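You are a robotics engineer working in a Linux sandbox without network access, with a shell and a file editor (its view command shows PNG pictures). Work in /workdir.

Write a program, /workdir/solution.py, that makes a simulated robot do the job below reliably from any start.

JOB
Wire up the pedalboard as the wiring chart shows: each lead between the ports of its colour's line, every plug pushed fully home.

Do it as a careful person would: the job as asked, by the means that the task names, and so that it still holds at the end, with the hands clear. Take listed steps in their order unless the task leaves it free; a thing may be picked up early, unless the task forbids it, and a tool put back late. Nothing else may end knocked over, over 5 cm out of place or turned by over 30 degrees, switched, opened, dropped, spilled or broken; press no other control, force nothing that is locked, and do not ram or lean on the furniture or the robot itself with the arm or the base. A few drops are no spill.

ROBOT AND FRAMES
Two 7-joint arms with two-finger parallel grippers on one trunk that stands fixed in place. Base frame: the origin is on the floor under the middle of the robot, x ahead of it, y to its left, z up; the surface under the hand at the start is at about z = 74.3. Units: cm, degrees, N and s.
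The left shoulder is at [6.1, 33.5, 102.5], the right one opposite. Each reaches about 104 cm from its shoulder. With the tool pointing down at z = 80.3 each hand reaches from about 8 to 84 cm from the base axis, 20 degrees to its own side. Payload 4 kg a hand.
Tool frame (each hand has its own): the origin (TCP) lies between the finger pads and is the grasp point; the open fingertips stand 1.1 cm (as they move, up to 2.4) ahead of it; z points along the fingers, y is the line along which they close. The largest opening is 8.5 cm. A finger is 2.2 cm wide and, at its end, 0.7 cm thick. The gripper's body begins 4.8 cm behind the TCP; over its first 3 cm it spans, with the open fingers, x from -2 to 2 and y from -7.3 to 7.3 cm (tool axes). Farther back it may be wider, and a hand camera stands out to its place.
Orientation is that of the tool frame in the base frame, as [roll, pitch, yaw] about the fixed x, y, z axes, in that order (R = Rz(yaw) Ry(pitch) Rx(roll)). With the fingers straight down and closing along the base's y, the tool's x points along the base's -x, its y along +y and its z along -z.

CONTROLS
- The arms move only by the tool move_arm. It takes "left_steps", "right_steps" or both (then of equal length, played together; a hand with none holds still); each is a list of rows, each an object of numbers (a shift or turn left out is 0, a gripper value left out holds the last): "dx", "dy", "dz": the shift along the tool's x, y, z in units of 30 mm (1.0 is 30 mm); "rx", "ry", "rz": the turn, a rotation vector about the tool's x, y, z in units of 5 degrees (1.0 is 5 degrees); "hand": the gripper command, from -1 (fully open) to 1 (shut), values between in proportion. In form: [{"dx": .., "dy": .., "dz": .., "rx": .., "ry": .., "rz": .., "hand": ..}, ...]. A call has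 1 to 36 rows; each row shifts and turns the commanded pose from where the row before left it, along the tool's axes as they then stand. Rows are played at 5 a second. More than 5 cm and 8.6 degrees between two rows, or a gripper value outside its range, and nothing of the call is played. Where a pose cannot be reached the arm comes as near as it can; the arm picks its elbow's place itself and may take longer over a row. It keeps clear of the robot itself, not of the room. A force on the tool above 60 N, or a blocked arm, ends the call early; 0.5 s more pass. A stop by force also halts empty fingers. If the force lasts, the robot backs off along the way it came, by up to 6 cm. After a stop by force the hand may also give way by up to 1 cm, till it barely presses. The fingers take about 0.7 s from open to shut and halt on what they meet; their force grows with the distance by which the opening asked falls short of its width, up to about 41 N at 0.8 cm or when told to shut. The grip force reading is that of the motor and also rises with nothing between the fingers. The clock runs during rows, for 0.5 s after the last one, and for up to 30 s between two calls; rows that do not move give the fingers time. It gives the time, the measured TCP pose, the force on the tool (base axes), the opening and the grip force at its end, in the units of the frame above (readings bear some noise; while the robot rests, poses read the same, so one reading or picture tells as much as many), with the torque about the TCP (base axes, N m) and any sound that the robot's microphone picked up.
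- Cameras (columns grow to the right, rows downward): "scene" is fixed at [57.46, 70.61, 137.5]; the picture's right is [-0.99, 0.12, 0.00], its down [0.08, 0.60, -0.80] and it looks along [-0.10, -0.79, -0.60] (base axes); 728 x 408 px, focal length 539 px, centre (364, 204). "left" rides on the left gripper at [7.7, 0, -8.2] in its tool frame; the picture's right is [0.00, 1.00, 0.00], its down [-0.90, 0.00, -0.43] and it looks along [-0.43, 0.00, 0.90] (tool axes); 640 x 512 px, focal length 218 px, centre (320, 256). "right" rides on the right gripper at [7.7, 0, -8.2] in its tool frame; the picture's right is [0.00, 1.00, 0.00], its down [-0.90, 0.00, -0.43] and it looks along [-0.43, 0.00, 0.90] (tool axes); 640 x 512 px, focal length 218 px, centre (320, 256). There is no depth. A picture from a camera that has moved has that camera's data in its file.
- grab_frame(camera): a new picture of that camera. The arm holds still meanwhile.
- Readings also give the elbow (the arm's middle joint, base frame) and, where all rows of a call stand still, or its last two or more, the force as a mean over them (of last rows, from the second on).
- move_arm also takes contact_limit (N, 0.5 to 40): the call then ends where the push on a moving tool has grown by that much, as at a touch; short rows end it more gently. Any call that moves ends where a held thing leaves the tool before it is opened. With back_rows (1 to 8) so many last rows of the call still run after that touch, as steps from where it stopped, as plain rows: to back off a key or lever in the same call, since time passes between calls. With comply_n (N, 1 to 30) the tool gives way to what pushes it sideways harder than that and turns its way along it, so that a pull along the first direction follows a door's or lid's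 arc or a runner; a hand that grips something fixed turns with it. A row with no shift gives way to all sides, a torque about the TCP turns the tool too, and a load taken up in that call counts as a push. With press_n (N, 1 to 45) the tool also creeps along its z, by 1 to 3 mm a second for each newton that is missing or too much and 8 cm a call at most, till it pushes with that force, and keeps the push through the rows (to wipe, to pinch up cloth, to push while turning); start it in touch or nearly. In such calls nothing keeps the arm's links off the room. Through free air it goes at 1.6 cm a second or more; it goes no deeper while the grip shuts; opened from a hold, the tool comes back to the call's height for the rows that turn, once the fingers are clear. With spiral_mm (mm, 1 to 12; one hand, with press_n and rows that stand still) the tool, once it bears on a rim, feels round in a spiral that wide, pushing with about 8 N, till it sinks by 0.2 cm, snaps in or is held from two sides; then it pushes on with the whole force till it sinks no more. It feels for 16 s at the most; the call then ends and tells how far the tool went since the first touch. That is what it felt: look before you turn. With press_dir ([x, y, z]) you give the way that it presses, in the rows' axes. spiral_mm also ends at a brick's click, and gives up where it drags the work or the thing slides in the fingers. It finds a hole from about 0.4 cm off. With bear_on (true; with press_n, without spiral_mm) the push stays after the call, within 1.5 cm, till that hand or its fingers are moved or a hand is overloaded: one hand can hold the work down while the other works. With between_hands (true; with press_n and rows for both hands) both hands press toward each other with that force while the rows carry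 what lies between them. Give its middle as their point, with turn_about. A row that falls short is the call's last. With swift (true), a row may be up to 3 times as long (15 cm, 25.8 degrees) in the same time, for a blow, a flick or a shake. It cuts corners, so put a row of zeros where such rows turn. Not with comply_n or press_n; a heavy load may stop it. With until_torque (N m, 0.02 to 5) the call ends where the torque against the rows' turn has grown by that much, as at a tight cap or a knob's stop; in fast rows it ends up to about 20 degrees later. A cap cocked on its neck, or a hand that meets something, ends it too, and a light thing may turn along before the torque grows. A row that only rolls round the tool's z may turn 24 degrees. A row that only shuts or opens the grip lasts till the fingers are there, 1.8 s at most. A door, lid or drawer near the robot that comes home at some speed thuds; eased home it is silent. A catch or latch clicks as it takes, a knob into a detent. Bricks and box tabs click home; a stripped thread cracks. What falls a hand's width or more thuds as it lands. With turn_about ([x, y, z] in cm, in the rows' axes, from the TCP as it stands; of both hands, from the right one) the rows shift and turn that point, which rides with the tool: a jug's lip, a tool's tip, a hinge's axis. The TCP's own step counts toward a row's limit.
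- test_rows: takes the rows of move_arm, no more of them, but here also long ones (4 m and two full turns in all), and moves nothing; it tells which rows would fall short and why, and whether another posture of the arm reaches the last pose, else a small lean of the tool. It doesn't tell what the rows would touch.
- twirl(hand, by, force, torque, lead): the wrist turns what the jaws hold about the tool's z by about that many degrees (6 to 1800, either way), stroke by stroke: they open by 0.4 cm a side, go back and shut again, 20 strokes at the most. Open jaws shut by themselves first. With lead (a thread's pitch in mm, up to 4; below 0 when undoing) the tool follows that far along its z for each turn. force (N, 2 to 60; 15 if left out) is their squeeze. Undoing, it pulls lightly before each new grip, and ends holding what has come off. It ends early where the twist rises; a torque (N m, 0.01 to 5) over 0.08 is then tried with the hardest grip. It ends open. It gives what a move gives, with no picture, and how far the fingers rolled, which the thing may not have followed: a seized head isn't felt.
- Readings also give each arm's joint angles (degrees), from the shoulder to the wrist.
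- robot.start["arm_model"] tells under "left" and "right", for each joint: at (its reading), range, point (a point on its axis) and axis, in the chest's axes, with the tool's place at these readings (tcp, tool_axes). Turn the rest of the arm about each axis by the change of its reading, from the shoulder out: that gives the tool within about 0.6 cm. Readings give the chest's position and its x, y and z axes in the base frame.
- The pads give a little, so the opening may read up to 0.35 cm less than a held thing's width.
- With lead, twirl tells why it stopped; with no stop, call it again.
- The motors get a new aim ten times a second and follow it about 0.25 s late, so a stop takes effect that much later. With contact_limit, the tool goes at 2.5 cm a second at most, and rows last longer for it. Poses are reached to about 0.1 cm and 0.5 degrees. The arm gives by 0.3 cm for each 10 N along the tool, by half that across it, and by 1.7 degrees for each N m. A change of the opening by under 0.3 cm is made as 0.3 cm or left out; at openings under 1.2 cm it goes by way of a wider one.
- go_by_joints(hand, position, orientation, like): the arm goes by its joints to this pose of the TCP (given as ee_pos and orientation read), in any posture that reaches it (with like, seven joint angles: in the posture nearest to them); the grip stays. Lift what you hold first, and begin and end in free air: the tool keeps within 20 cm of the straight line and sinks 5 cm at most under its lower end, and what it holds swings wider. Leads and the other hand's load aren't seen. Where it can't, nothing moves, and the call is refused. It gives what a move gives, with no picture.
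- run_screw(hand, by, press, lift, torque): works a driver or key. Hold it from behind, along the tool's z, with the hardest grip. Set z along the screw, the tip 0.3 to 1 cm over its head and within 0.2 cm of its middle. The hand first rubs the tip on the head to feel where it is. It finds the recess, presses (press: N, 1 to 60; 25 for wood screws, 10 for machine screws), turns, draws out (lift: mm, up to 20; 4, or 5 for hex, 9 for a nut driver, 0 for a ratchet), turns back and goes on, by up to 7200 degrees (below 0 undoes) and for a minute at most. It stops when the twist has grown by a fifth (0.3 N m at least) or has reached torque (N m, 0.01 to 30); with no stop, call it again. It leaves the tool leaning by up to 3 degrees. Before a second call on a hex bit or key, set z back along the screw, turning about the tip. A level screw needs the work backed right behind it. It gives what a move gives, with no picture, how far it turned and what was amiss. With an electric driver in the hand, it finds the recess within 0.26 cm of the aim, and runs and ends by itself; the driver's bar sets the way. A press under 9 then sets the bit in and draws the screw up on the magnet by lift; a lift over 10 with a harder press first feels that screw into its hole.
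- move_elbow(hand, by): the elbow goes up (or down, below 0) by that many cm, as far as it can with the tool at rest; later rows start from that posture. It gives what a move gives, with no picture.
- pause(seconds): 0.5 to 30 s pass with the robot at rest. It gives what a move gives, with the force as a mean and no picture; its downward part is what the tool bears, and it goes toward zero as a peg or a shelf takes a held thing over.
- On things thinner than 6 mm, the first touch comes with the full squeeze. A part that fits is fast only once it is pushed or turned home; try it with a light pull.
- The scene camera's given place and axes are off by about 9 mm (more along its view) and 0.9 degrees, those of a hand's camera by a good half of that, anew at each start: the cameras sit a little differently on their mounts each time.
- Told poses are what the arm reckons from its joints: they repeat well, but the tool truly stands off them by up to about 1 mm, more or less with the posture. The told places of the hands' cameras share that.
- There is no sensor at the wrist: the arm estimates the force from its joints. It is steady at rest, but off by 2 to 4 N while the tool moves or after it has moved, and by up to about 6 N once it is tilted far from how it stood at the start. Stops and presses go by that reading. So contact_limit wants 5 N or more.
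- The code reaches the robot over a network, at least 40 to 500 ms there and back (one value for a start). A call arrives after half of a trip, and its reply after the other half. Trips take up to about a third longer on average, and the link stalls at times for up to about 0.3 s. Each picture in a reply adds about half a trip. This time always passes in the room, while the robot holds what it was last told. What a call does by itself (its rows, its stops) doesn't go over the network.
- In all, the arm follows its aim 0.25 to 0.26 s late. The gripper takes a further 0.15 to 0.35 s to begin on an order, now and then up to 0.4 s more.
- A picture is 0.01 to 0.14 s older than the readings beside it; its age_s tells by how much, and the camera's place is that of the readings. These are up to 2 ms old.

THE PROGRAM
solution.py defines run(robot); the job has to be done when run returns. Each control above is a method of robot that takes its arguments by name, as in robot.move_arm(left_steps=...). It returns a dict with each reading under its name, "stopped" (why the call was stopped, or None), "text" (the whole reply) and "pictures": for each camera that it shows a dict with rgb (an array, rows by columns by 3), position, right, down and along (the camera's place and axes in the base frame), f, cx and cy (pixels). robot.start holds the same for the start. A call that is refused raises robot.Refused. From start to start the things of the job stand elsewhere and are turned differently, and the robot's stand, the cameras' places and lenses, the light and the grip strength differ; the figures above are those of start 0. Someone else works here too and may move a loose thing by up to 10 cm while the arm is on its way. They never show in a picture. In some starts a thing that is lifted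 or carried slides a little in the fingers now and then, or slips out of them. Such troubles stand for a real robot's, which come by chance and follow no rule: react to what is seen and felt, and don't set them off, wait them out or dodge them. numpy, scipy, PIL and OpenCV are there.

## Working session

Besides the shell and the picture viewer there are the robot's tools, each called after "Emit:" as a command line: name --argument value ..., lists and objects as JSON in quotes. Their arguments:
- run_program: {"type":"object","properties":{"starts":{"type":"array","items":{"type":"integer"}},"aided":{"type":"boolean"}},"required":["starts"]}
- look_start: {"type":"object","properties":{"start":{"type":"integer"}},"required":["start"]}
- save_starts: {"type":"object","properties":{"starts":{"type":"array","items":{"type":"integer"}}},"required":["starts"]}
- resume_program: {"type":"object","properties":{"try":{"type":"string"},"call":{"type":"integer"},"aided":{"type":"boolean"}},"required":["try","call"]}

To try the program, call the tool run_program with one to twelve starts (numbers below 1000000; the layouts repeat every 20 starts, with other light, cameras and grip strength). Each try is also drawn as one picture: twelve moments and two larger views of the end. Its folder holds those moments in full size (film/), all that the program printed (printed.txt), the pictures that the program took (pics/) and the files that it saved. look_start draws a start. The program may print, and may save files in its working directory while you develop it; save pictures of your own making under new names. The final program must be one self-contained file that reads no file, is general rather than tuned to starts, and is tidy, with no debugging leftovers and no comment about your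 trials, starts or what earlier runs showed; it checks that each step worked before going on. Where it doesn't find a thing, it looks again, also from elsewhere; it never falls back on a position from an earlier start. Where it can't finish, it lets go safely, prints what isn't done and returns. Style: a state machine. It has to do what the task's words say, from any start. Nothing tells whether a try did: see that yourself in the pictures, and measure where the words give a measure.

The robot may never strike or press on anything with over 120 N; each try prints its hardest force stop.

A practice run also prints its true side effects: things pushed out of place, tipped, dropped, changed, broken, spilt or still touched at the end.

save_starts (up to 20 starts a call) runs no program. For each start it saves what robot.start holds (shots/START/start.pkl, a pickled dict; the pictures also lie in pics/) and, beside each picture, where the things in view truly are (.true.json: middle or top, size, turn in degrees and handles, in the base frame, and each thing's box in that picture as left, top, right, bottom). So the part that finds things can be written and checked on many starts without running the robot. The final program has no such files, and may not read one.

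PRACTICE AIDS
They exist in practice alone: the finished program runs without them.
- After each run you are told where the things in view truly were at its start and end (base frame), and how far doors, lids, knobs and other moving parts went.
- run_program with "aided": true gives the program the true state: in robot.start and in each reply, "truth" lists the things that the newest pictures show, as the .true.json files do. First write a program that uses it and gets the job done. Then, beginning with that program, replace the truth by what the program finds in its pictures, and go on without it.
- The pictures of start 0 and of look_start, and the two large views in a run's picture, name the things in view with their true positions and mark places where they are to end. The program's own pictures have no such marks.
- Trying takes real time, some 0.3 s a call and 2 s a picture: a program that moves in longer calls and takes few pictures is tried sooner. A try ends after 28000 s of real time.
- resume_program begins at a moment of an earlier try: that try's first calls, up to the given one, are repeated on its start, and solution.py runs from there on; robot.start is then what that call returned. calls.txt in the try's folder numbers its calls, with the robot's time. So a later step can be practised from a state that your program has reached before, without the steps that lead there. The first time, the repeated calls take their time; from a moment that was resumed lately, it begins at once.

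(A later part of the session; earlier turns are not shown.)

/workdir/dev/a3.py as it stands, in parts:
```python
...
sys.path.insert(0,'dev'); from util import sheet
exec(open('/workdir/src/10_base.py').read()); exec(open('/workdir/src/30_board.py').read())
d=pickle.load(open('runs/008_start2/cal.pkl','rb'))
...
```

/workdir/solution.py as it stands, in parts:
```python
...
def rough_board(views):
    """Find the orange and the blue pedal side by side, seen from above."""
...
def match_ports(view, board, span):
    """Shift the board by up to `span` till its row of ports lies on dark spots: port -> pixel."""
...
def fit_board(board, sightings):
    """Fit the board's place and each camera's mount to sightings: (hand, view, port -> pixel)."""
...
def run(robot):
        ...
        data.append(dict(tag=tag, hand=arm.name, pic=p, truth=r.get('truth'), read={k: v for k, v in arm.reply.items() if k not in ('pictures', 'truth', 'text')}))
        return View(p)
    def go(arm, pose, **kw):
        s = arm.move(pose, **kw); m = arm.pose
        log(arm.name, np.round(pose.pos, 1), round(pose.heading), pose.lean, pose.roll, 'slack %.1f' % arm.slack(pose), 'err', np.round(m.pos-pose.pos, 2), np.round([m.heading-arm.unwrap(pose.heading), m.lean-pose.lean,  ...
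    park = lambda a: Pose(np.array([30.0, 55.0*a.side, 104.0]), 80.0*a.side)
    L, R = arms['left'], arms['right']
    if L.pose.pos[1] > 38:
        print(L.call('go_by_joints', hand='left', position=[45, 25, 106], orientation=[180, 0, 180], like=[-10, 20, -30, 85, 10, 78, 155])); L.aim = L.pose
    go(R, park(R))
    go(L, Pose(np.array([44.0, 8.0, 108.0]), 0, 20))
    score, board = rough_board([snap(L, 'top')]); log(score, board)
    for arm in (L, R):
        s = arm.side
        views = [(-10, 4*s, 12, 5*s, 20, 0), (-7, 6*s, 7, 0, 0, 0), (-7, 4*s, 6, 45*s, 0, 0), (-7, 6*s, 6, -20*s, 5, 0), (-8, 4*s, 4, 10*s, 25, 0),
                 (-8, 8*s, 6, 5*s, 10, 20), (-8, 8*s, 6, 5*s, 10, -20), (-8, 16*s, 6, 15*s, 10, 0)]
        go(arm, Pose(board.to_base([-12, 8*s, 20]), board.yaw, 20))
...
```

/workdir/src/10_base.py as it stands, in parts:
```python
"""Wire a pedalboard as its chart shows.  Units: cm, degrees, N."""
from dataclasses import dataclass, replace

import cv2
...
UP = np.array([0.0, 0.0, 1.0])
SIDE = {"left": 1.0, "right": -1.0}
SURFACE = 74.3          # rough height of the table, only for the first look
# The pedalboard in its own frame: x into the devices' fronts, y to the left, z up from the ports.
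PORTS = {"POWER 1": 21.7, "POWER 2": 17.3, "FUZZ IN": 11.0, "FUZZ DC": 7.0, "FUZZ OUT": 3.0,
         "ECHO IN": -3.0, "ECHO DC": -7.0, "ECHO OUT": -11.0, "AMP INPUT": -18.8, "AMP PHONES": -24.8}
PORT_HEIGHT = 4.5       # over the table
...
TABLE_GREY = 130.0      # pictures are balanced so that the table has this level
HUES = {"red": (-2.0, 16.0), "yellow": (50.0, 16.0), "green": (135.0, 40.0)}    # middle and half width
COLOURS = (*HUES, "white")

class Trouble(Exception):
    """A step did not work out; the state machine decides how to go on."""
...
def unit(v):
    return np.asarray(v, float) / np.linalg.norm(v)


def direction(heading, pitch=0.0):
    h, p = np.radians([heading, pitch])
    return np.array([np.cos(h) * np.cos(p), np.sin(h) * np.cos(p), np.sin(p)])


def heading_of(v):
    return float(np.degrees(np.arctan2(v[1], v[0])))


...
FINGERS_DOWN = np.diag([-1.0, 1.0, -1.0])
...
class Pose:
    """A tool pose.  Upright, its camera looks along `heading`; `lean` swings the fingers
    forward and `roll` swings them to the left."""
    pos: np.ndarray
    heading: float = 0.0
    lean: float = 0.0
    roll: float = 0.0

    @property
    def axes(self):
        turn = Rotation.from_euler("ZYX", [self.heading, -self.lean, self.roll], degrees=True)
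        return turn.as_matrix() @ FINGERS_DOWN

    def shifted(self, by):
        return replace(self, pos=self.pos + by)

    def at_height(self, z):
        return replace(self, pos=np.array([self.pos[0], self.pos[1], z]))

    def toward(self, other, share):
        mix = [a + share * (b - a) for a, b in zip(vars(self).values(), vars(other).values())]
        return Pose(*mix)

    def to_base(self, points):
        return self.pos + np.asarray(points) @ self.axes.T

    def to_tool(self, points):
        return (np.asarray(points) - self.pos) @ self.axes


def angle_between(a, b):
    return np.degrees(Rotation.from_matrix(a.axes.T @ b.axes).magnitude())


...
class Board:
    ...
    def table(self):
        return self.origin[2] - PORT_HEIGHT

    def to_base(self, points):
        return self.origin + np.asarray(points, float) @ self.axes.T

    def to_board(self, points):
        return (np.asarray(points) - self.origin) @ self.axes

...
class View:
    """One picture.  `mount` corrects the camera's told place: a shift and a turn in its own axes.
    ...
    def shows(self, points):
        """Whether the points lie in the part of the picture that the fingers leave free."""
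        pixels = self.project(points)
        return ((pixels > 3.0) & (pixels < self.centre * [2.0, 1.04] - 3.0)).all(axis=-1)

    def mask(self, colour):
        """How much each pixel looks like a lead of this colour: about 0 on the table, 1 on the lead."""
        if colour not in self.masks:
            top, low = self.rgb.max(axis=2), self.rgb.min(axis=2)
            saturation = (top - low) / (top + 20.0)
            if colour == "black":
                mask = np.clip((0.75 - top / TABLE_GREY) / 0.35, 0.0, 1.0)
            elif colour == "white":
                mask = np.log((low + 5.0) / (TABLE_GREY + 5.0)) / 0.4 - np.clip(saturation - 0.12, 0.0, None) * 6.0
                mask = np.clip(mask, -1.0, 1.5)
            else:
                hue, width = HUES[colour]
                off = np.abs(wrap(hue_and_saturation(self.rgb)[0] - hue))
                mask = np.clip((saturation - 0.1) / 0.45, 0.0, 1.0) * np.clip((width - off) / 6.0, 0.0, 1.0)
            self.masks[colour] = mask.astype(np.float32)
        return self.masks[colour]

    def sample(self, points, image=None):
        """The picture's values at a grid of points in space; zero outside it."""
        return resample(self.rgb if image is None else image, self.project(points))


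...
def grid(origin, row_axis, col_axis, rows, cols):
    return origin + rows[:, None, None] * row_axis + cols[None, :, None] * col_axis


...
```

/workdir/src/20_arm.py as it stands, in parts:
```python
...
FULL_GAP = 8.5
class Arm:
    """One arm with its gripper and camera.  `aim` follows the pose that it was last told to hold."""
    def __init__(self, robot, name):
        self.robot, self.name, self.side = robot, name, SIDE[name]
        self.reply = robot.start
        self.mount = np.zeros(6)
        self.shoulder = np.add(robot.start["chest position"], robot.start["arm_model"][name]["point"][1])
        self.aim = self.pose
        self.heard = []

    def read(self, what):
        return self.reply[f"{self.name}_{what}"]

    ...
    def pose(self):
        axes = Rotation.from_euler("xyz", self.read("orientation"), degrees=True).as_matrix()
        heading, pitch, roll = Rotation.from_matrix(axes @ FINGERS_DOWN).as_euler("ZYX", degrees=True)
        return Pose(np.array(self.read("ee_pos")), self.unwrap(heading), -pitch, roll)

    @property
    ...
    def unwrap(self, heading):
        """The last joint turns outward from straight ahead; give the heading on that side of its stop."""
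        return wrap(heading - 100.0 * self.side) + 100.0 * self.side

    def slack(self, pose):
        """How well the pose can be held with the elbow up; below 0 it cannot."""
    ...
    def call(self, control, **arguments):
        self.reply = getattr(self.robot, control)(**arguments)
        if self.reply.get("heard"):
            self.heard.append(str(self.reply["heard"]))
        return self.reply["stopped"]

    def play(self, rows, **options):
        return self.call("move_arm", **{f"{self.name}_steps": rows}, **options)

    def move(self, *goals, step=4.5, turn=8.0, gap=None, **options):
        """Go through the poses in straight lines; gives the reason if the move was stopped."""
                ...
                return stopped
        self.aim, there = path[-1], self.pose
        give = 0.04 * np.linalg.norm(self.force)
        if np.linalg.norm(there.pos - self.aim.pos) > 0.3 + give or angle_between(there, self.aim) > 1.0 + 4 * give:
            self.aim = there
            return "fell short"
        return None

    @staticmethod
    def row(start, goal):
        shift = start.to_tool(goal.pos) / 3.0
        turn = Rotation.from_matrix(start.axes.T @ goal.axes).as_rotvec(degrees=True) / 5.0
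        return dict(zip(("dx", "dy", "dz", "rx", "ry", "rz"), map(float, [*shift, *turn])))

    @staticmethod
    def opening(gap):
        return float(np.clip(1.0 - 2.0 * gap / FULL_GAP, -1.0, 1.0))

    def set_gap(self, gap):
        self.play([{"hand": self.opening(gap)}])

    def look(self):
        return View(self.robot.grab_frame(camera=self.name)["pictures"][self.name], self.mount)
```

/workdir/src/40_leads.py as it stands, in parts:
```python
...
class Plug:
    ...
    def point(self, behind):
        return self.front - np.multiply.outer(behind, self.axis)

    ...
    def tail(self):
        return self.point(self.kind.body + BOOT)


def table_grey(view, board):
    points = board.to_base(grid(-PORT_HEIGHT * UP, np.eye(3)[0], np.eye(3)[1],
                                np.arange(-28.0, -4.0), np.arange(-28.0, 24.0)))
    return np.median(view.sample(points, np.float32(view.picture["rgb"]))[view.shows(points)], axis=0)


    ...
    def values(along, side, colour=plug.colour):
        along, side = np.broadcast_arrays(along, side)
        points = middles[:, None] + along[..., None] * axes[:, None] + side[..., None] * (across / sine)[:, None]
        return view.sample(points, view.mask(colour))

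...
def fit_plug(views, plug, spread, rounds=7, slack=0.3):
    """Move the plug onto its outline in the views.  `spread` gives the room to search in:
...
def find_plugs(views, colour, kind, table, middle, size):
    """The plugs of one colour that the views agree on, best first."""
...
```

```bash
cd /workdir; python - <<'E'
s=open('src/10_base.py').read()
s=s.replace('''HUES = {"red": (-2.0, 16.0), "yellow": (50.0, 16.0), "green": (135.0, 40.0)}    # middle and half width
''','''HUES = {"red": (-2.0, 16.0, 0.55), "yellow": (50.0, 16.0, 0.55), "green": (135.0, 40.0, 0.42)}  # hue, room, saturation
''')
s=s.replace('''                hue, width = HUES[colour]
''','''                hue, width, full = HUES[colour]
''').replace("np.clip((saturation - 0.1) / 0.45, 0.0, 1.0)","np.clip((saturation - 0.1) / (full - 0.1), 0.0, 1.0)")
s=s.replace('''    def sample(self, points, image=None):''','''    def cords(self, colour):
        """Like the mask, but white counts only where it stands out from its surroundings."""
        if colour != "white":
            return self.mask(colour)
        if "ridges" not in self.masks:
            mask = self.mask(colour)
            around = cv2.medianBlur(np.uint8(100.0 * (mask + 1.0)), 45) / 100.0 - 1.0
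            self.masks["ridges"] = np.float32(np.minimum(mask - around, mask + 0.3))
        return self.masks["ridges"]

    def sample(self, points, image=None):''')
s=s.replace('''    @property
    def axes(self):
        turn = Rotation''','''    @staticmethod
    def of(pos, axes):
        heading, pitch, roll = Rotation.from_matrix(axes @ FINGERS_DOWN).as_euler("ZYX", degrees=True)
        return Pose(np.array(pos, float), heading, -pitch, roll)

    @cached_property
    def axes(self):
        turn = Rotation''')
s=s.replace('''        mix = [a + share * (b - a) for a, b in zip(vars(self).values(), vars(other).values())]
''','''        mix = [a + share * (b - a) for a, b in zip(astuple(self), astuple(other))]
''')
s=s.replace("from dataclasses import dataclass, replace\n","from collections import Counter\nfrom dataclasses import astuple, dataclass, replace\nfrom functools import cached_property\n")
s=s.replace('''    @property
    def axes(self):
        return np.column_stack([direction(self.yaw)''','''    @cached_property
    def axes(self):
        return np.column_stack([direction(self.yaw)''')
open('src/10_base.py','w').write(s)
s=open('src/20_arm.py').read()
s=s.replace('''        heading, pitch, roll = Rotation.from_matrix(axes @ FINGERS_DOWN).as_euler("ZYX", degrees=True)
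        return Pose(np.array(self.read("ee_pos")), self.unwrap(heading), -pitch, roll)
''','''        pose = Pose.of(self.read("ee_pos"), axes)
        return replace(pose, heading=self.unwrap(pose.heading))
''')
s=s.replace("        self.mount = np.zeros(6)\n","        self.mount, self.grey = np.zeros(6), TABLE_GREY\n")
s=s.replace('["pictures"][self.name], self.mount)','["pictures"][self.name], self.mount, self.grey)')
open('src/20_arm.py','w').write(s)
E
cat > src/50_plan.py <<'E'


# ---------------------------------------------------------------- room for the hand

FINGERTIP = 2.39        # ahead of the TCP while the fingers are nearly shut

# What stands on the pedalboard, in its frame: x from, x to, y from, y to, top.
SOLIDS = [(-1.2, 11.0, -31.0, 26.4, -1.9), (0.0, 10.0, -12.8, 24.0, 2.4), (1.9, 10.0, -12.8, 12.9, 4.0),
          (0.0, 10.0, -28.6, -15.2, 7.5), (2.0, 10.0, -28.6, -15.2, 9.8)]


def hand_outline(gap):
    """Points on the outside of the gripper and its camera, in the tool frame."""
    half = gap / 2.0
    heights = np.arange(0.0, 12.1, 0.35)
    widths = np.interp(heights, [0.0, 0.7, 3.8, 4.6, 9.2, 12.0],
                       [half + 0.7, half + 1.3, half + 1.3, half + 3.1, 6.25 + 0.19 * gap, 4.0])
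    depths = np.interp(heights, [0.0, 5.0, 7.2], [1.1, 1.2, 2.0])
    points = [(x * depth, y * width, height) for height, width, depth in zip(heights, widths, depths)
              for x in (-1, 1) for y in (-1, -0.5, 0, 0.5, 1)]
    points += [(x, y, 10.8) for x in (-5.5, -3.5, 6.5, 8.5, 10.0) for y in (-2.0, 2.0)]
    return np.array(points) * [1.0, 1.0, -1.0] + [0.0, 0.0, FINGERTIP]


def clearance(pose, gap, board, seated=()):
    """The distance between the hand and the pedalboard with the plugs that sit in it."""
    boxes = np.array(SOLIDS + [(-5.0, 0.0, PORTS[port] - 0.7, PORTS[port] + 0.7, 0.7) for port in seated])
    x, y, z = board.to_board(pose.to_base(hand_outline(gap))).T[:, :, None]
    outside = np.stack([np.maximum(boxes[:, 0] - x, x - boxes[:, 1]),
                        np.maximum(boxes[:, 2] - y, y - boxes[:, 3]), z - boxes[:, 4]])
    return (np.linalg.norm(np.maximum(outside, 0.0), axis=0) + np.minimum(outside.max(axis=0), 0.0)).min()


def occupied(views, points, colours):
    """Which of a grid of points lie on a lead in every view that shows them."""
    shown = [view.shows(points) for view in views]
    taken = np.zeros(points.shape[:-1], bool)
    for colour in colours:
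        hits = [(view.sample(points, view.cords(colour)) > 0.45) | ~seen for view, seen in zip(views, shown)]
        taken |= np.all(hits, axis=0)
    return taken & np.any(shown, axis=0)


def crowding(views, pose, gap, table, colour, radius):
    """The area (cm2) of other cords where the fingers come down round a thing of this colour and radius."""
    cell = 0.1
    sideways = np.arange(-gap / 2.0 - 0.8, gap / 2.0 + 0.81, cell)
    floor = grid(pose.at_height(table).pos, direction(pose.heading), direction(pose.heading + 90.0),
                 np.arange(-1.2, 1.21, cell), sideways)
    taken = np.zeros(floor.shape[:2], bool)
    for height in (0.25, 0.7, 1.3, 2.0, 3.0, 4.0)[:6 if len(views) > 1 else 1]:
        taken |= occupied(views, floor + height * UP, [other for other in COLOURS if other != colour])
        if height < 1.0:
            taken |= occupied(views, floor + height * UP, [colour]) & (np.abs(sideways) > radius + 0.6)
    return taken.sum() * cell ** 2


@dataclass(frozen=True)
class Grasp:
    """A way to take a plug: the hand, its pose with the fingertips on the table, and its opening."""
    arm: Arm
    plug: Plug
    pose: Pose
    gap: float

    @property
    def held(self):
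        """The plug in the tool frame."""
        forward = np.sign(self.plug.axis @ direction(self.pose.heading))
        kind = self.plug.kind
        front = np.array([-forward * kind.hold, 0.0, FINGERTIP - kind.radius])
        return replace(self.plug, front=front, axis=np.array([-forward, 0.0, 0.0]))


def upright_grasp(arm, plug, table, turn, gap):
    """`turn` is 0 with the camera over the cord, 180 with it over the pin."""
    pos = plug.point(plug.kind.hold) * [1.0, 1.0, 0.0] + (table + FINGERTIP) * UP
    return Grasp(arm, plug, Pose(pos, arm.unwrap(heading_of(plug.axis) + turn)), gap)


def holding_pose(held, front, axis, roll=0.0):
    """The tool pose that puts the held plug's front and axis there."""
    axes = Pose(front, heading_of(axis) + (0.0 if held.axis[0] < 0 else 180.0), 0.0, roll).axes
    axes = Rotation.align_vectors([axis], [axes @ held.axis])[0].as_matrix() @ axes
    return Pose.of(front - axes @ held.front, axes)


def plugging_roll(arm, held, board, port, seated):
    """The least roll with which this hand can push the held plug into the port, or None."""
    for roll in (0.0, 8.0, -8.0, 15.0, -15.0, 22.0, -22.0):
        pose = holding_pose(held, board.port(port), board.axes[:, 0], roll)
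        if arm.slack(pose) > 1.0 and clearance(pose, 2.0 * held.kind.radius + 0.7, board, seated) > 0.2:
            return roll
    return None
E
cat > src/60_job.py <<'E'


# ---------------------------------------------------------------- the job

TRUSTED = 0.62          # least score of a plug that is really there
TRAVEL = 22.0           # the TCP's height over the table between two places
GUARD = 9.0             # N; a tug at which a move stops


class Job:
    """The state machine.  Each state is a method that returns the next one."""

    def __init__(self, robot):
        self.arms = [Arm(robot, name) for name in SIDE]
        self.arm = None                 # the arm that is at work; the other one is parked
        self.board = None
        self.wiring = {}                # colour -> its two ports, the left one first
        self.seated = set()             # ports whose plug is home
        self.views, self.loose = [], []
        self.grasp = self.held = self.port = self.roll = None
        self.setbacks = Counter()

    def run(self):
        state = self.prepare
        while state:
            try:
                state = self.enter(state)
            except Trouble as trouble:
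                print(f"{state.__name__}: {trouble}")
                self.setbacks["all"] += 1
                state = self.recover if self.setbacks["all"] < 6 else None

    def enter(self, state):
        return state()

    # ------------------------------------------------------------ helpers

    def kind(self, colour):
        return BARREL if any(port.endswith("DC") for port in self.wiring[colour]) else JACK

    def go(self, *poses, **options):
        stopped = self.arm.move(*poses, **options)
        if stopped:
            raise Trouble(f"the {self.arm.name} arm was stopped: {stopped}")

    def over(self, pose, height):
        return pose.at_height(self.board.table + height)

    def travel(self, pose, **options):
        """Take the empty hand to a pose, passing over everything on the table."""
        here = self.arm.aim
        near = np.linalg.norm((pose.pos - here.pos)[:2]) < 8.0 and angle_between(pose, here) < 30.0
        if near:
            return self.go(pose, **options)
        way = [self.over(end, TRAVEL) for end in (here, pose) if end.pos[2] < self.board.table + TRAVEL - 1.0]
        return self.go(*way, pose, **options)

    def park(self, arm):
        here = arm.aim
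        rest = Pose(np.array([30.0, 55.0 * arm.side, SURFACE + 30.0]), 80.0 * arm.side)
        arm.move(here.at_height(max(here.pos[2], SURFACE + 26.0)), rest)

    def take_turn(self, arm):
        if self.arm not in (arm, None):
            self.park(self.arm)
        self.arm = arm

    def within_reach(self, pose):
        """The pose, moved sideways toward the arm's shoulder as far as needed."""
        for _ in range(40):
            if self.arm.slack(pose) > 1.5:
                break
            pose = pose.shifted([0.0, np.sign(self.arm.shoulder[1] - pose.pos[1]), 0.0])
        return pose

    def board_pose(self, x, y, z, heading=0.0, lean=0.0, roll=0.0):
        return Pose(self.board.to_base([x, y, z]), self.board.yaw + heading, lean, roll)

    def free_ports(self, colour):
        return [port for port in self.wiring[colour] if port not in self.seated]

    # ------------------------------------------------------------ getting to know the scene

    def prepare(self):
        for arm in self.arms:
            if arm.side * arm.pose.pos[1] > 38.0 and arm.name == "left":
                arm.call("go_by_joints", hand=arm.name, position=[45.0, 25.0, 106.0], orientation=[180.0, 0.0, 180.0],
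                         like=[-10, 20, -30, 85, 10, 78, 155])
                arm.aim = arm.pose
        self.park(self.arms[1])
        self.arm = self.arms[0]
        return self.find_board

    def find_board(self):
        for x, y, heading in ((44.0, 8.0, 0.0), (40.0, 25.0, 10.0), (40.0, -5.0, -15.0), (32.0, 10.0, 0.0)):
            self.go(Pose(np.array([x, y, SURFACE + 34.0]), heading, 20.0), gap=FULL_GAP)
            score, self.board = rough_board([self.arm.look()])
            if score > 0.5:
                return self.calibrate
        raise Trouble("the pedalboard is not in sight")

    def calibrate(self):
        """Look at the ports from several sides; that fixes the board's place and the cameras' mounts."""
        sightings = []
        for arm in self.arms[::-1]:
            self.take_turn(arm)
            side = arm.side
            self.go(self.board_pose(-12.0, 8.0 * side, 20.0, lean=20.0))
            for x, y, z, heading, lean, roll in ((-10, 4, 12, 5, 20, 0), (-7, 4, 7, 45, 0, 0), (-7, 6, 7, -15, 5, 0),
                                                 (-8, 8, 6, 5, 10, -20), (-8, 16, 6, 15, 10, 0)):
                self.go(self.within_reach(self.board_pose(x, y * side, z, heading * side, lean, roll * side)))
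                view = arm.look()
                ports = match_ports(view, self.board, 2.5)
                if ports:
                    sightings.append((arm.name, view, ports))
            arm.grey = table_grey(sightings[-1][1], self.board)
        self.board, mounts, error = fit_board(self.board, sightings)
        if error > 0.5:
            raise Trouble("the views of the ports do not agree")
        for arm in self.arms:
            arm.mount = mounts[arm.name]
        return self.read_chart

    def read_chart(self):
        self.wiring = {"white": ("POWER 2", "ECHO DC"), "red": ("POWER 1", "FUZZ DC"),
                       "yellow": ("FUZZ OUT", "ECHO IN"), "green": ("ECHO OUT", "AMP INPUT")}
        return self.survey

    def survey(self):
        """Find the plugs that still lie on the table."""
        if all(not self.free_ports(colour) for colour in self.wiring):
            return self.finish
        self.views = []
        spots = [(-8.0, 8.0), (-14.0, -14.0)]
        for x, y in spots[::1 if self.board.to_board(self.arm.aim.pos)[1] > 0 else -1]:
            self.travel(self.within_reach(self.board_pose(x, y, 19.0, heading=5.0 * self.arm.side)), gap=2.4)
            self.views.append(self.arm.look())
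        self.arm.grey = table_grey(self.views[0], self.board)
        self.loose = []
        for colour in self.wiring:
            if self.free_ports(colour):
                found = find_plugs(self.views, colour, self.kind(colour), self.board.table,
                                   self.board.to_base([-17.0, -6.0, 0.0]), (19.0, 38.0))
                found = [plug for plug in found if plug.score > TRUSTED and not self.in_port(plug)]
                self.loose += found[:len(self.free_ports(colour))]
        return self.choose

    def in_port(self, plug):
        return any(np.linalg.norm(plug.front - self.board.port(port)) < 2.5 for port in self.seated)

    # ------------------------------------------------------------ deciding

    def port_for(self, plug):
        """The left plug of a lead belongs in its left port."""
        ports = self.free_ports(plug.colour)
        others = [other.middle for other in self.loose if other.colour == plug.colour and other is not plug]
        mark = others[0] if others else self.board.port(ports[0]) / 2.0 + self.board.port(ports[-1]) / 2.0
        return ports[0] if (plug.middle - mark) @ self.board.axes[:, 1] > 0 else ports[-1]

    def grasps(self, plug, views, arms=None):
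        """The upright grasps for which there is room, the widest first."""
        for extra in (1.1, 0.6):
            gap = 2.0 * plug.kind.radius + extra
            options = [upright_grasp(arm, plug, self.board.table, turn, gap)
                       for arm in arms or self.arms for turn in (0.0, 180.0)]
            options = [grasp for grasp in options if grasp.arm.slack(grasp.pose) > 1.0
                       and clearance(grasp.pose, gap, self.board, self.seated) > 0.25]
            if options and crowding(views, options[0].pose, gap, self.board.table, plug.colour, plug.kind.radius) < 0.1:
                return options
        return []

    def effort(self, grasp, port):
        """How awkward it is to bring the plug to its port in this grasp; None if it cannot be done."""
        roll = plugging_roll(grasp.arm, grasp.held, self.board, port, self.seated)
        if roll is None:
            return None
        end = holding_pose(grasp.held, self.board.port(port), self.board.axes[:, 0])
        swing = abs(grasp.arm.unwrap(end.heading) - grasp.pose.heading)
        if swing > 215.0:
            return None
        return abs(roll) / 10.0 + swing / 90.0 + 2.0 * (grasp.held.axis[0] > 0) + 0.3 * (grasp.arm is not self.arm)

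    def choose(self):
        options = []
        for plug in self.loose:
            port = self.port_for(plug)
            rank = 10.0 * list(self.wiring).index(plug.colour) - 100.0 * (len(self.free_ports(plug.colour)) == 1)
            rank += 0.1 * abs((plug.middle - self.board.port(port)) @ self.board.axes[:, 1])
            for grasp in self.grasps(plug, self.views):
                effort = self.effort(grasp, port)
                if effort is not None:
                    options.append((rank + effort, grasp, port))
        if not options:
            raise Trouble("no plug can be taken")
        _, self.grasp, self.port = min(options, key=lambda option: option[0])
        self.take_turn(self.grasp.arm)
        return self.aim

    # ------------------------------------------------------------ taking a plug

    def close_views(self, pose):
        """Two pictures of the place under the pose, from a little to either side."""
        views = []
        for side in (-3.0, 3.0):
            spot = pose.shifted(4.5 * direction(pose.heading) + side * direction(pose.heading + 90.0) + 7.0 * UP)
            while self.arm.slack(spot) < 0.5 and np.linalg.norm((spot.pos - pose.pos)[:2]) < 12.0:
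                spot = spot.shifted(unit((self.arm.shoulder - spot.pos) * [1.0, 1.0, 0.0]))
            while clearance(spot, 2.4, self.board, self.seated) < 2.5:
                spot = spot.shifted(UP)
            self.travel(spot)
            views.append(self.arm.look())
        return views

    def aim(self):
        """Look at the plug from close by; it may have been moved."""
        old = self.grasp.plug
        views = self.close_views(self.grasp.pose)
        found = find_plugs(views, old.colour, old.kind, self.board.table, old.middle, (5.0, 5.0))
        found = [plug for plug in found if plug.score > TRUSTED and not self.in_port(plug)]
        if not found:
            raise Trouble(f"the {old.colour} plug is no longer there")
        plug = fit_plug(views, min(found, key=lambda plug: np.linalg.norm(plug.middle - old.middle)),
                        [0.1, 0.08, 0.15, 2.0, 3.0], slack=0.15)
        options = [grasp for grasp in self.grasps(plug, views, [self.arm])
                   if abs(grasp.pose.heading - self.grasp.pose.heading) < 60.0]
        if not options:
            raise Trouble(f"there is no room round the {old.colour} plug")
        self.grasp = options[0]
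        return self.pick

    def touch_down(self, pose):
        """Lower the hand till the fingertips touch; gives how much higher than the pose that was."""
        if not self.arm.move(pose.shifted(0.7 * UP), step=0.6, contact_limit=6.0):
            self.arm.move(pose.shifted(-0.4 * UP), step=0.1, contact_limit=5.0)
        return self.arm.pose.pos[2] - pose.pos[2]

    def pick(self):
        arm, pose, kind = self.arm, self.grasp.pose, self.grasp.plug.kind
        self.go(pose.at_height(arm.aim.pos[2]), pose.shifted(4.0 * UP), gap=self.grasp.gap)
        early = self.touch_down(pose)
        if early > 0.2:
            raise Trouble(f"the fingers met something {early:.2f} cm over the table")
        self.go(arm.aim.shifted(0.08 * UP))
        arm.set_gap(0.0)
        if abs(arm.gap - 2.0 * kind.radius - 0.05) > 0.2:
            raise Trouble(f"the fingers hold {arm.gap:.2f} cm")
        self.held = self.grasp.held
        return self.carry

    # ------------------------------------------------------------ plugging it in

    def before_port(self, distance):
        """The pose with the held plug on the port's axis, its body this far from the device."""
        inward = self.board.axes[:, 0]
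        return holding_pose(self.held, self.board.port(self.port) - distance * inward, inward, self.roll)

    def carry(self):
        self.roll = plugging_roll(self.arm, self.held, self.board, self.port, self.seated)
        start, end = self.arm.aim, self.before_port(self.held.kind.pin + 1.5)
        self.go(start.shifted(2.0 * UP), contact_limit=GUARD)
        self.arm.look()
        self.go(self.over(start, 10.0), self.over(end, 10.0).shifted(-3.0 * self.board.axes[:, 0]),
                end.shifted(3.0 * UP), end, step=2.0, contact_limit=GUARD)
        return self.line_up

    def line_up(self):
        self.arm.look()
        return self.insert

    def protrusion(self):
        """How far the held plug's body still is from the device."""
        return -self.board.to_board(self.arm.pose.to_base(self.held.front))[0]

    def insert(self):
        arm, kind = self.arm, self.held.kind
        arm.heard.clear()
        self.go(self.before_port(kind.pin + 0.5))
        arm.move(self.before_port(-0.1), step=0.15, contact_limit=6.0)
        if self.protrusion() > kind.pin - 0.3:
            print("missed the port", self.port)
            arm.look()
            arm.play([{}] * 3, press_n=15.0, spiral_mm=4.0,
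                     press_dir=[float(part) for part in self.board.axes[:, 0] @ arm.pose.axes])
            arm.aim = arm.pose
        arm.move(arm.aim.shifted((self.protrusion() + 0.8) * self.board.axes[:, 0]), step=0.1, contact_limit=20.0)
        if not arm.heard:
            raise Trouble(f"the plug did not snap into {self.port}")
        self.seated.add(self.port)
        return self.release

    def release(self):
        arm = self.arm
        self.go(arm.aim.shifted(-0.1 * self.board.axes[:, 0]))
        arm.set_gap(2.0 * self.held.kind.radius + 0.7)
        self.held = None
        self.go(arm.aim.shifted(-4.0 * arm.aim.axes[:, 2]))
        arm.look()
        return self.survey

    # ------------------------------------------------------------ endings

    def recover(self):
        self.arm.aim = self.arm.pose
        if self.held:
            self.arm.move(self.arm.aim.shifted(-6.0 * self.board.axes[:, 0]), contact_limit=GUARD)
            self.touch_down(self.over(Pose(self.arm.aim.pos, self.arm.aim.heading), FINGERTIP))
        self.arm.set_gap(2.4)
        self.held = None
        self.arm.move(self.over(self.arm.aim, TRAVEL))
        return self.survey

    def finish(self):
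        self.travel(self.within_reach(self.board_pose(-10.0, 0.0, 19.0)))
        self.arm.look()
        self.park(self.arm)


def run(robot):
    Job(robot).run()
E
cat > dev/tail.py <<'E'


import pickle as _pk, builtins as _b, sys as _sys, traceback as _tb
np.set_printoptions(precision=2, suppress=True, linewidth=200)
_LOG = open('log.txt', 'a', buffering=1)
def log(*a): _b.print(*a, file=_LOG)
def print(*a): log('!!', *a)
_J = {}; _PICS = []
def _look(self):
    r = self.robot.grab_frame(camera=self.name); j = _J['job']; _J['n'] = _J.get('n', 0) + 1
    _PICS.append(dict(tag=_J['state'], hand=self.name, mount=self.mount, grey=self.grey, pose=astuple(self.pose), gap=self.gap, truth=r.get('truth'),
                      board=j.board and astuple(j.board), held=j.held and (j.held.colour, j.held.front, j.held.axis), port=j.port, seated=set(j.seated), call=_J['n']))
    _pk.dump(_PICS, open('pics.pkl', 'wb')); _J['truth'] = r.get('truth')
    log('    pic', _J['n'])
    return View(r['pictures'][self.name], self.mount, self.grey)
Arm.look = _look
_call0 = Arm.call
def _call(self, control, **k):
    s = _call0(self, control, **k); _J['n'] = _J.get('n', 0) + 1; p = self.pose; j = _J.get('job')
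    rows = k.get(self.name + '_steps', [])
    log('   ', _J['n'], self.name[0], control if control != 'move_arm' else len(rows), {a[:4]: b for a, b in k.items() if 'steps' not in a and a != 'press_dir'} or '', 't%.0f' % self.reply['time'], j.board.to_board(p.pos) if j and j.board else p.pos, 'h%.0f l%.0f r%.0f' % (p.heading, p.lean, p.roll), 'F', np.round(self.force, 1), 'gap', self.gap, self.reply.get('heard') or '', (s or '')[:150])
    return s
Arm.call = _call
def _pl(j, p): return '%s%s h%.0f p%.0f s%.2f' % (p.colour[0], j.board.to_board(p.middle), heading_of(p.axis), np.degrees(np.arcsin(p.axis[2])), p.score)
_init0 = Job.__init__
def _init(self, robot): _init0(self, robot); _J['job'] = self
Job.__init__ = _init
def _enter(self, state):
    n = _J['state'] = state.__name__; log('STATE', n)
    nxt = state()
    if n == 'calibrate': log('  board', self.board, [a.mount for a in self.arms], [a.grey for a in self.arms])
    if n == 'survey': log('  loose', ' | '.join(_pl(self, p) for p in self.loose))
    if n in ('choose', 'aim') and self.grasp: log('  grasp', self.grasp.arm.name, _pl(self, self.grasp.plug), 'heading %.0f gap %.1f' % (self.grasp.pose.heading, self.grasp.gap), '->', self.port)
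    return nxt
Job.enter = _enter
_run0 = run
def run(robot):
    try: _run0(robot)
    except Exception: log(_tb.format_exc()); _b.print('CRASH', _tb.format_exc()[-300:])
    j = _J['job']; _b.print('seated', len(j.seated), 'setbacks', j.setbacks['all'], 't', max(a.reply['time'] for a in j.arms))
E
cat > dev/mk.sh <<'E'
#!/bin/bash
cd /workdir; cat src/*.py dev/tail.py $@ > solution.py; python -m py_compile solution.py && python -m pyflakes solution.py 2>/dev/null | head
E
chmod +x dev/mk.sh; dev/mk.sh; df -h /workdir | tail -1
```

```text
/dev/vda        252G  2.0G   80G   3% /
```

Emit:
run_program --starts '[11,14,5]' --aided true

```text
start 11: the program ran to its end; ended at 65 s after 45 calls; force stops 0; side effects: none; picture: runs/009_start11/film.png
truly, at the start (base frame, cm): yellow patch lead middle [35.2, 5.8, 74.3]; yellow plug middle [33.6, 26.1, 74.6], turned 12.0 degrees; yellow plug middle [37.1, -14.5, 74.6], turned 25.0 degrees; green patch lead middle [46.1, 9.2, 74.3]; green plug middle [46.2, 29.6, 74.6], turned 11.0 degrees; green plug middle [46.1, -11.2, 74.6], turned 7.0 degrees; red power lead middle [41.6, 6.7, 74.3]; red plug middle [42.8, 29.1, 74.6], turned 70.0 degrees; red plug middle [40.8, -15.6, 74.6], turned 8.0 degrees; white power lead middle [50.7, 1.7, 74.3]; white plug middle [52.0, 24.1, 74.6], turned 10.0 degrees; white plug middle [49.7, -20.6, 74.6], turned 5.0 degrees; blue duster middle [53.4, -53.1, 76.4], its own corners [[57.3, -51.2, 74.4], [50.9, -43.4, 74.4], [59.6, -52.8, 76.7], [49.6, -64.9, 74.4]], 22% lying open
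truly, at the end (base frame, cm): yellow patch lead middle [35.2, 5.8, 74.3]; yellow plug middle [33.6, 26.1, 74.6], turned 12.0 degrees; yellow plug middle [37.1, -14.5, 74.6], turned 25.0 degrees; green patch lead middle [46.1, 9.2, 74.3]; green plug middle [46.2, 29.6, 74.6], turned 11.0 degrees; green plug middle [46.1, -11.2, 74.6], turned 7.0 degrees; red power lead middle [41.6, 6.7, 74.3]; red plug middle [42.8, 29.1, 74.6], turned 70.0 degrees; red plug middle [40.8, -15.6, 74.6], turned 8.0 degrees; white power lead middle [50.7, 1.7, 74.3]; white plug middle [52.0, 24.1, 74.6], turned 10.0 degrees; white plug middle [49.7, -20.6, 74.6], turned 5.0 degrees; cleaner bottle middle [38.5, -73.4, 79.4], turned -90.0 degrees; polish bottle middle [47.0, -73.4, 79.4], turned -90.0 degrees; blue duster middle [53.4, -53.1, 76.4], its own corners [[57.3, -51.2, 74.4], [50.9, -43.4, 74.4], [59.6, -52.8, 76.7], [49.6, -64.9, 74.4]], 22% lying open; fret oil bottle middle [55.5, -73.4, 79.4], turned -90.0 degrees
seated 0 setbacks 6 t 64.5

start 14: the program ran to its end; ended at 407 s after 240 calls; force stops 0; side effects: none; picture: runs/009_start14/film.png
truly, at the start (base frame, cm): yellow patch lead middle [26.0, -3.0, 74.3]; yellow plug middle [24.2, 17.3, 74.6], turned 13.0 degrees; yellow plug middle [28.1, -23.3, 74.6], turned 26.0 degrees; green patch lead middle [38.2, -2.7, 74.3]; green plug middle [38.7, 17.7, 74.6], turned 10.0 degrees; green plug middle [37.8, -23.1, 74.6], turned 6.0 degrees; red power lead middle [34.2, -1.9, 74.3]; red plug middle [35.3, 20.4, 74.6], turned 70.0 degrees; red plug middle [33.3, -24.3, 74.6], turned 8.0 degrees; white power lead middle [42.7, -6.2, 74.3]; white plug middle [42.0, 16.2, 74.6],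 turned 16.0 degrees; white plug middle [43.6, -28.5, 74.6], turned 10.0 degrees; wiring chart middle [73.8, -2.2, 91.1], turned -84.0 degrees
truly, at the end (base frame, cm): yellow patch lead middle [37.6, -0.5, 76.9]; yellow plug middle [49.1, 2.0, 78.5], turned 90.0 degrees; yellow plug middle [49.1, -4.0, 78.5], turned 91.0 degrees; green patch lead middle [36.8, -7.7, 75.7]; green plug middle [37.3, 11.6, 74.6], turned 163.0 degrees; green plug middle [48.7, -19.8, 78.5], turned 89.0 degrees; red power lead middle [37.3, 14.0, 76.3]; red plug middle [48.6, 20.7, 78.5], turned -39.0 degrees; red plug middle [48.6, 6.0, 78.6], turned 171.0 degrees; white power lead middle [38.4, 4.4, 76.2]; white plug middle [48.6, 16.3, 78.5], turned -66.0 degrees; white plug middle [48.6, -8.0, 78.6], turned 142.0 degrees; wiring chart middle [73.8, -2.2, 91.1], turned -84.0 degrees
seated 6 setbacks 6 t 407.2

start 5: the program ran to its end; ended at 75 s after 45 calls; force stops 0; side effects: none; picture: runs/009_start5/film.png
truly, at the start (base frame, cm): yellow patch lead middle [42.7, 7.1, 74.3]; yellow plug middle [43.3, 27.5, 74.6], turned 6.0 degrees; yellow plug middle [42.5, -13.3, 74.6], turned 19.0 degrees; green patch lead middle [51.8, 11.1, 74.3]; green plug middle [52.3, 31.5, 74.6], turned 10.0 degrees; green plug middle [51.5, -9.2, 74.6], turned 6.0 degrees; red power lead middle [49.2, 1.8, 74.3]; red plug middle [47.5, 24.1, 74.6], turned 77.0 degrees; red plug middle [51.2, -20.5, 74.6], turned 16.0 degrees; white power lead middle [57.9, 4.9, 74.3]; white plug middle [59.8, 27.2, 74.6], turned 9.0 degrees; white plug middle [56.3, -17.4, 74.6], turned 3.0 degrees
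truly, at the end (base frame, cm): yellow patch lead middle [42.7, 7.1, 74.3]; yellow plug middle [43.3, 27.5, 74.6], turned 6.0 degrees; yellow plug middle [42.5, -13.3, 74.6], turned 19.0 degrees; green patch lead middle [51.8, 11.1, 74.3]; green plug middle [52.3, 31.5, 74.6], turned 10.0 degrees; green plug middle [51.5, -9.2, 74.6], turned 6.0 degrees; red power lead middle [49.2, 1.8, 74.3]; red plug middle [47.5, 24.1, 74.6], turned 77.0 degrees; red plug middle [51.2, -20.5, 74.6], turned 16.0 degrees; white power lead middle [57.9, 4.9, 74.3]; white plug middle [59.8, 27.2, 74.6], turned 9.0 degrees; white plug middle [56.3, -17.4, 74.6], turned 3.0 degrees; cleaner bottle middle [43.5, -73.4, 79.4], turned -90.0 degrees; blue duster middle [58.3, -53.1, 76.4], its own corners [[62.3, -51.2, 74.4], [55.9, -43.4, 74.4], [64.6, -52.8, 76.7], [54.5, -64.9, 74.4]], 22% lying open; wiring chart middle [94.3, -3.9, 91.1], turned -78.0 degrees; fret oil bottle middle [60.5, -73.4, 79.4], turned -90.0 degrees
seated 0 setbacks 6 t 74.8
```

```bash
cd /workdir; grep -v pic runs/009_start11/log.txt | cut -c1-220 | sed -n 18,36p; echo; grep -E '^!!|grasp|snap|loose' runs/009_start14/log.txt | cut -c1-260
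```

```text
    24 l 4  t43 [-8.05  8.02  6.1 ] h8 l10 r-20 F [0.5 0.5 0.8] gap 8.51  
    26 l 3  t45 [-8.   16.04  6.11] h18 l10 r-0 F [ 1.   0.6 -0.1] gap 8.51  
  board Board(origin=array([59.74,  9.1 , 78.48]), yaw=np.float64(-0.0062912534098953365)) [array([ 0.03, -0.25,  0.3 ,  0.08, -0.1 , -0.12]), array([ 0.14, -0.84, -0.09, -0.07, -0.35, -0.18])] [array([110.41, 104.19,  9
STATE read_chart
STATE survey
    28 l 4  t47 [-8.03  8.   19.12] h5 l-0 r-0 F [1.  1.  0.1] gap 2.39  
    30 l 6  t50 [-11.52  -5.02  19.14] h5 l-0 r-0 F [ 1.6 -0.3 -1. ] gap 2.39  
!! survey: the left arm was stopped: fell short
STATE recover
    31 l 1  t51 [-11.45  -5.02  19.15] h5 l-0 r-0 F [ 1.9 -0.3 -0.9] gap 2.39  
    32 l 1  t52 [-11.47  -5.05  17.47] h5 l-0 r0 F [1.4 0.7 0.6] gap 2.39  
STATE survey
    33 l 3  t52 [-11.58  -5.34  17.59] h5 l-0 r-0 F [0.6 0.4 0.6] gap 2.39  
!! survey: the left arm was stopped: fell short
STATE recover
    34 l 1  t53 [-11.58  -5.34  17.59] h5 l-0 r-0 F [0.7 0.4 0.6] gap 2.39  
    35 l 1  t54 [-11.56  -5.35  17.49] h5 l-0 r-0 F [0.3 0.1 0.7] gap 2.39  
STATE survey
    36 l 3  t56 [-11.51  -5.32  17.53] h6 l0 r-1 F [-0.5  0.7  0.7] gap 2.39  

  loose w[-7.73 17.12 -3.95] h95 p0 s0.99 | r[-16.37 -23.16  -4.06] h-92 p3 s0.93 | r[-14.39  21.36  -3.99] h88 p2 s0.91 | y[-25.4   17.29  -3.95] h95 p1 s0.94 | y[-21.65 -21.09  -3.88] h-84 p1 s0.90 | g[-11.84 -20.95  -3.98] h-91 p1 s0.94 | g[-11.    17.67  -
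  grasp left w[-7.73 17.12 -3.95] h95 p0 s0.99 heading 95 gap 2.2 -> POWER 2
  grasp left w[-7.81 17.11 -3.88] h91 p-1 s1.00 heading 91 gap 2.2 -> POWER 2
!! missed the port POWER 2
    48 l 3 {'pres': 15.0, 'spir': 4.0} t74 [-1.4  17.27  2.07] h-1 l-3 r-0 F [-2.2  1.8 -0.2] gap 1.16 snap stopped in row 3 (left hand): it sank and bears again, or is held from two sides; the commanded pose is now the measured one
  loose w[ -7.1  -19.62  -3.73] h-75 p0 s1.00 | r[-16.37 -23.19  -4.04] h-93 p2 s0.94 | r[-14.35  21.36  -4.03] h87 p3 s0.93 | y[-25.38  17.27  -3.98] h94 p1 s0.96 | y[-21.64 -21.1   -3.82] h-84 p1 s0.91 | g[-10.97  17.65  -3.96] h88 p-0 s0.94 | g[-11.84 -20.9
  grasp right w[ -7.1  -19.62  -3.73] h-75 p0 s1.00 heading -75 gap 2.2 -> ECHO DC
  grasp right w[ -7.18 -19.68  -3.7 ] h-74 p7 s0.99 heading -74 gap 2.2 -> ECHO DC
!! missed the port ECHO DC
    75 r 3 {'pres': 15.0, 'spir': 4.0} t124 [-1.44 -6.97  1.98] h-0 l-2 r-0 F [-0.8  0.3  0.2] gap 1.16 snap stopped in row 3 (right hand): it sank and bears again, or is held from two sides; the commanded pose is now the measured one
  loose r[-14.46  21.27  -3.86] h87 p2 s0.87 | r[-16.46 -23.06  -3.82] h-92 p2 s0.85 | y[-25.43  17.14  -3.65] h95 p2 s0.92 | y[-21.72 -21.06  -3.66] h-83 p1 s0.85 | g[-11.97 -20.82  -3.73] h-90 p-1 s0.86
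  grasp left r[-14.46  21.27  -3.86] h87 p2 s0.87 heading 87 gap 2.2 -> POWER 1
  grasp left r[-14.46  21.34  -3.91] h88 p8 s1.00 heading 88 gap 2.2 -> POWER 1
!! missed the port POWER 1
    102 l 3 {'pres': 15.0, 'spir': 4.0} t169 [-1.32 21.64  2.08] h-0 l-3 r0 F [-1.4  0.  -0.5] gap 1.16 snap stopped in row 3 (left hand): it sank and bears again, or is held from two sides; the commanded pose is now the measured one
  loose r[-16.29 -14.53  -4.09] h-86 p2 s0.91 | y[-25.4   17.33  -4.03] h95 p1 s0.93 | y[-21.61 -21.14  -3.89] h-84 p1 s0.92 | g[-11.83 -20.9   -3.91] h-91 p0 s0.93
  grasp right r[-16.29 -14.53  -4.09] h-86 p2 s0.91 heading -86 gap 2.2 -> FUZZ DC
  grasp right r[-16.38 -14.61  -3.88] h-87 p7 s0.98 heading -87 gap 2.2 -> FUZZ DC
!! missed the port FUZZ DC
    129 r 3 {'pres': 15.0, 'spir': 4.0} t220 [-1.38  7.04  2.03] h-0 l-2 r-1 F [-0.8  0.2  1.5] gap 1.16 snap stopped in row 3 (right hand): it sank and bears again, or is held from two sides; the commanded pose is now the measured one
  loose y[-25.48  17.22  -3.82] h95 p2 s0.92 | y[-21.73 -21.08  -3.66] h-84 p1 s0.86 | g[-11.95 -20.94  -3.86] h-91 p-0 s0.86
  grasp right y[-25.48  17.22  -3.82] h95 p2 s0.92 heading -85 gap 2.4 -> FUZZ OUT
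  grasp right y[-25.52  17.04  -3.78] h95 p11 s0.97 heading -85 gap 2.4 -> FUZZ OUT
!! missed the port FUZZ OUT
    156 r 19 {'cont': 20.0} t270 [-2.25  3.08  1.84] h-180 l2 r1 F [-16.8  -4.2   5. ] gap 1.28 snap 
  loose y[-22.17 -22.8   -3.7 ] h-86 p2 s0.86 | g[-11.97 -20.93  -3.86] h-91 p-1 s0.86
  grasp left y[-22.17 -22.8   -3.7 ] h-86 p2 s0.86 heading 94 gap 2.4 -> ECHO IN
  grasp left y[-22.16 -22.93  -3.85] h-87 p10 s0.97 heading 93 gap 2.4 -> ECHO IN
!! missed the port ECHO IN
    183 l 20 {'cont': 20.0} t328 [-2.23 -3.09  1.97] h180 l2 r-1 F [-15.3   1.5   4.6] gap 1.36 snap 
  loose g[-11.81 -21.    -4.01] h-92 p-1 s0.93 | g[-10.94  17.76  -4.13] h89 p1 s0.69
  grasp right g[-11.81 -21.    -4.01] h-92 p-1 s0.93 heading -92 gap 2.4 -> AMP INPUT
  grasp right g[-11.96 -20.98  -3.76] h-91 p3 s0.99 heading -91 gap 2.4 -> AMP INPUT
!! insert: the plug did not snap into AMP INPUT
  loose g[-12.86  11.42  -3.6 ] h73 p-2 s0.77
!! choose: no plug can be taken
  loose g[-12.84  11.46  -3.71] h73 p-0 s0.78
!! choose: no plug can be taken
  loose g[-12.87  11.44  -3.64] h73 p-2 s0.76
!! choose: no plug can be taken
  loose g[-12.82  11.5   -3.71] h73 p-2 s0.77
!! choose: no plug can be taken
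  loose g[-12.86  11.42  -3.55] h74 p-1 s0.78
!! choose: no plug can be taken
```

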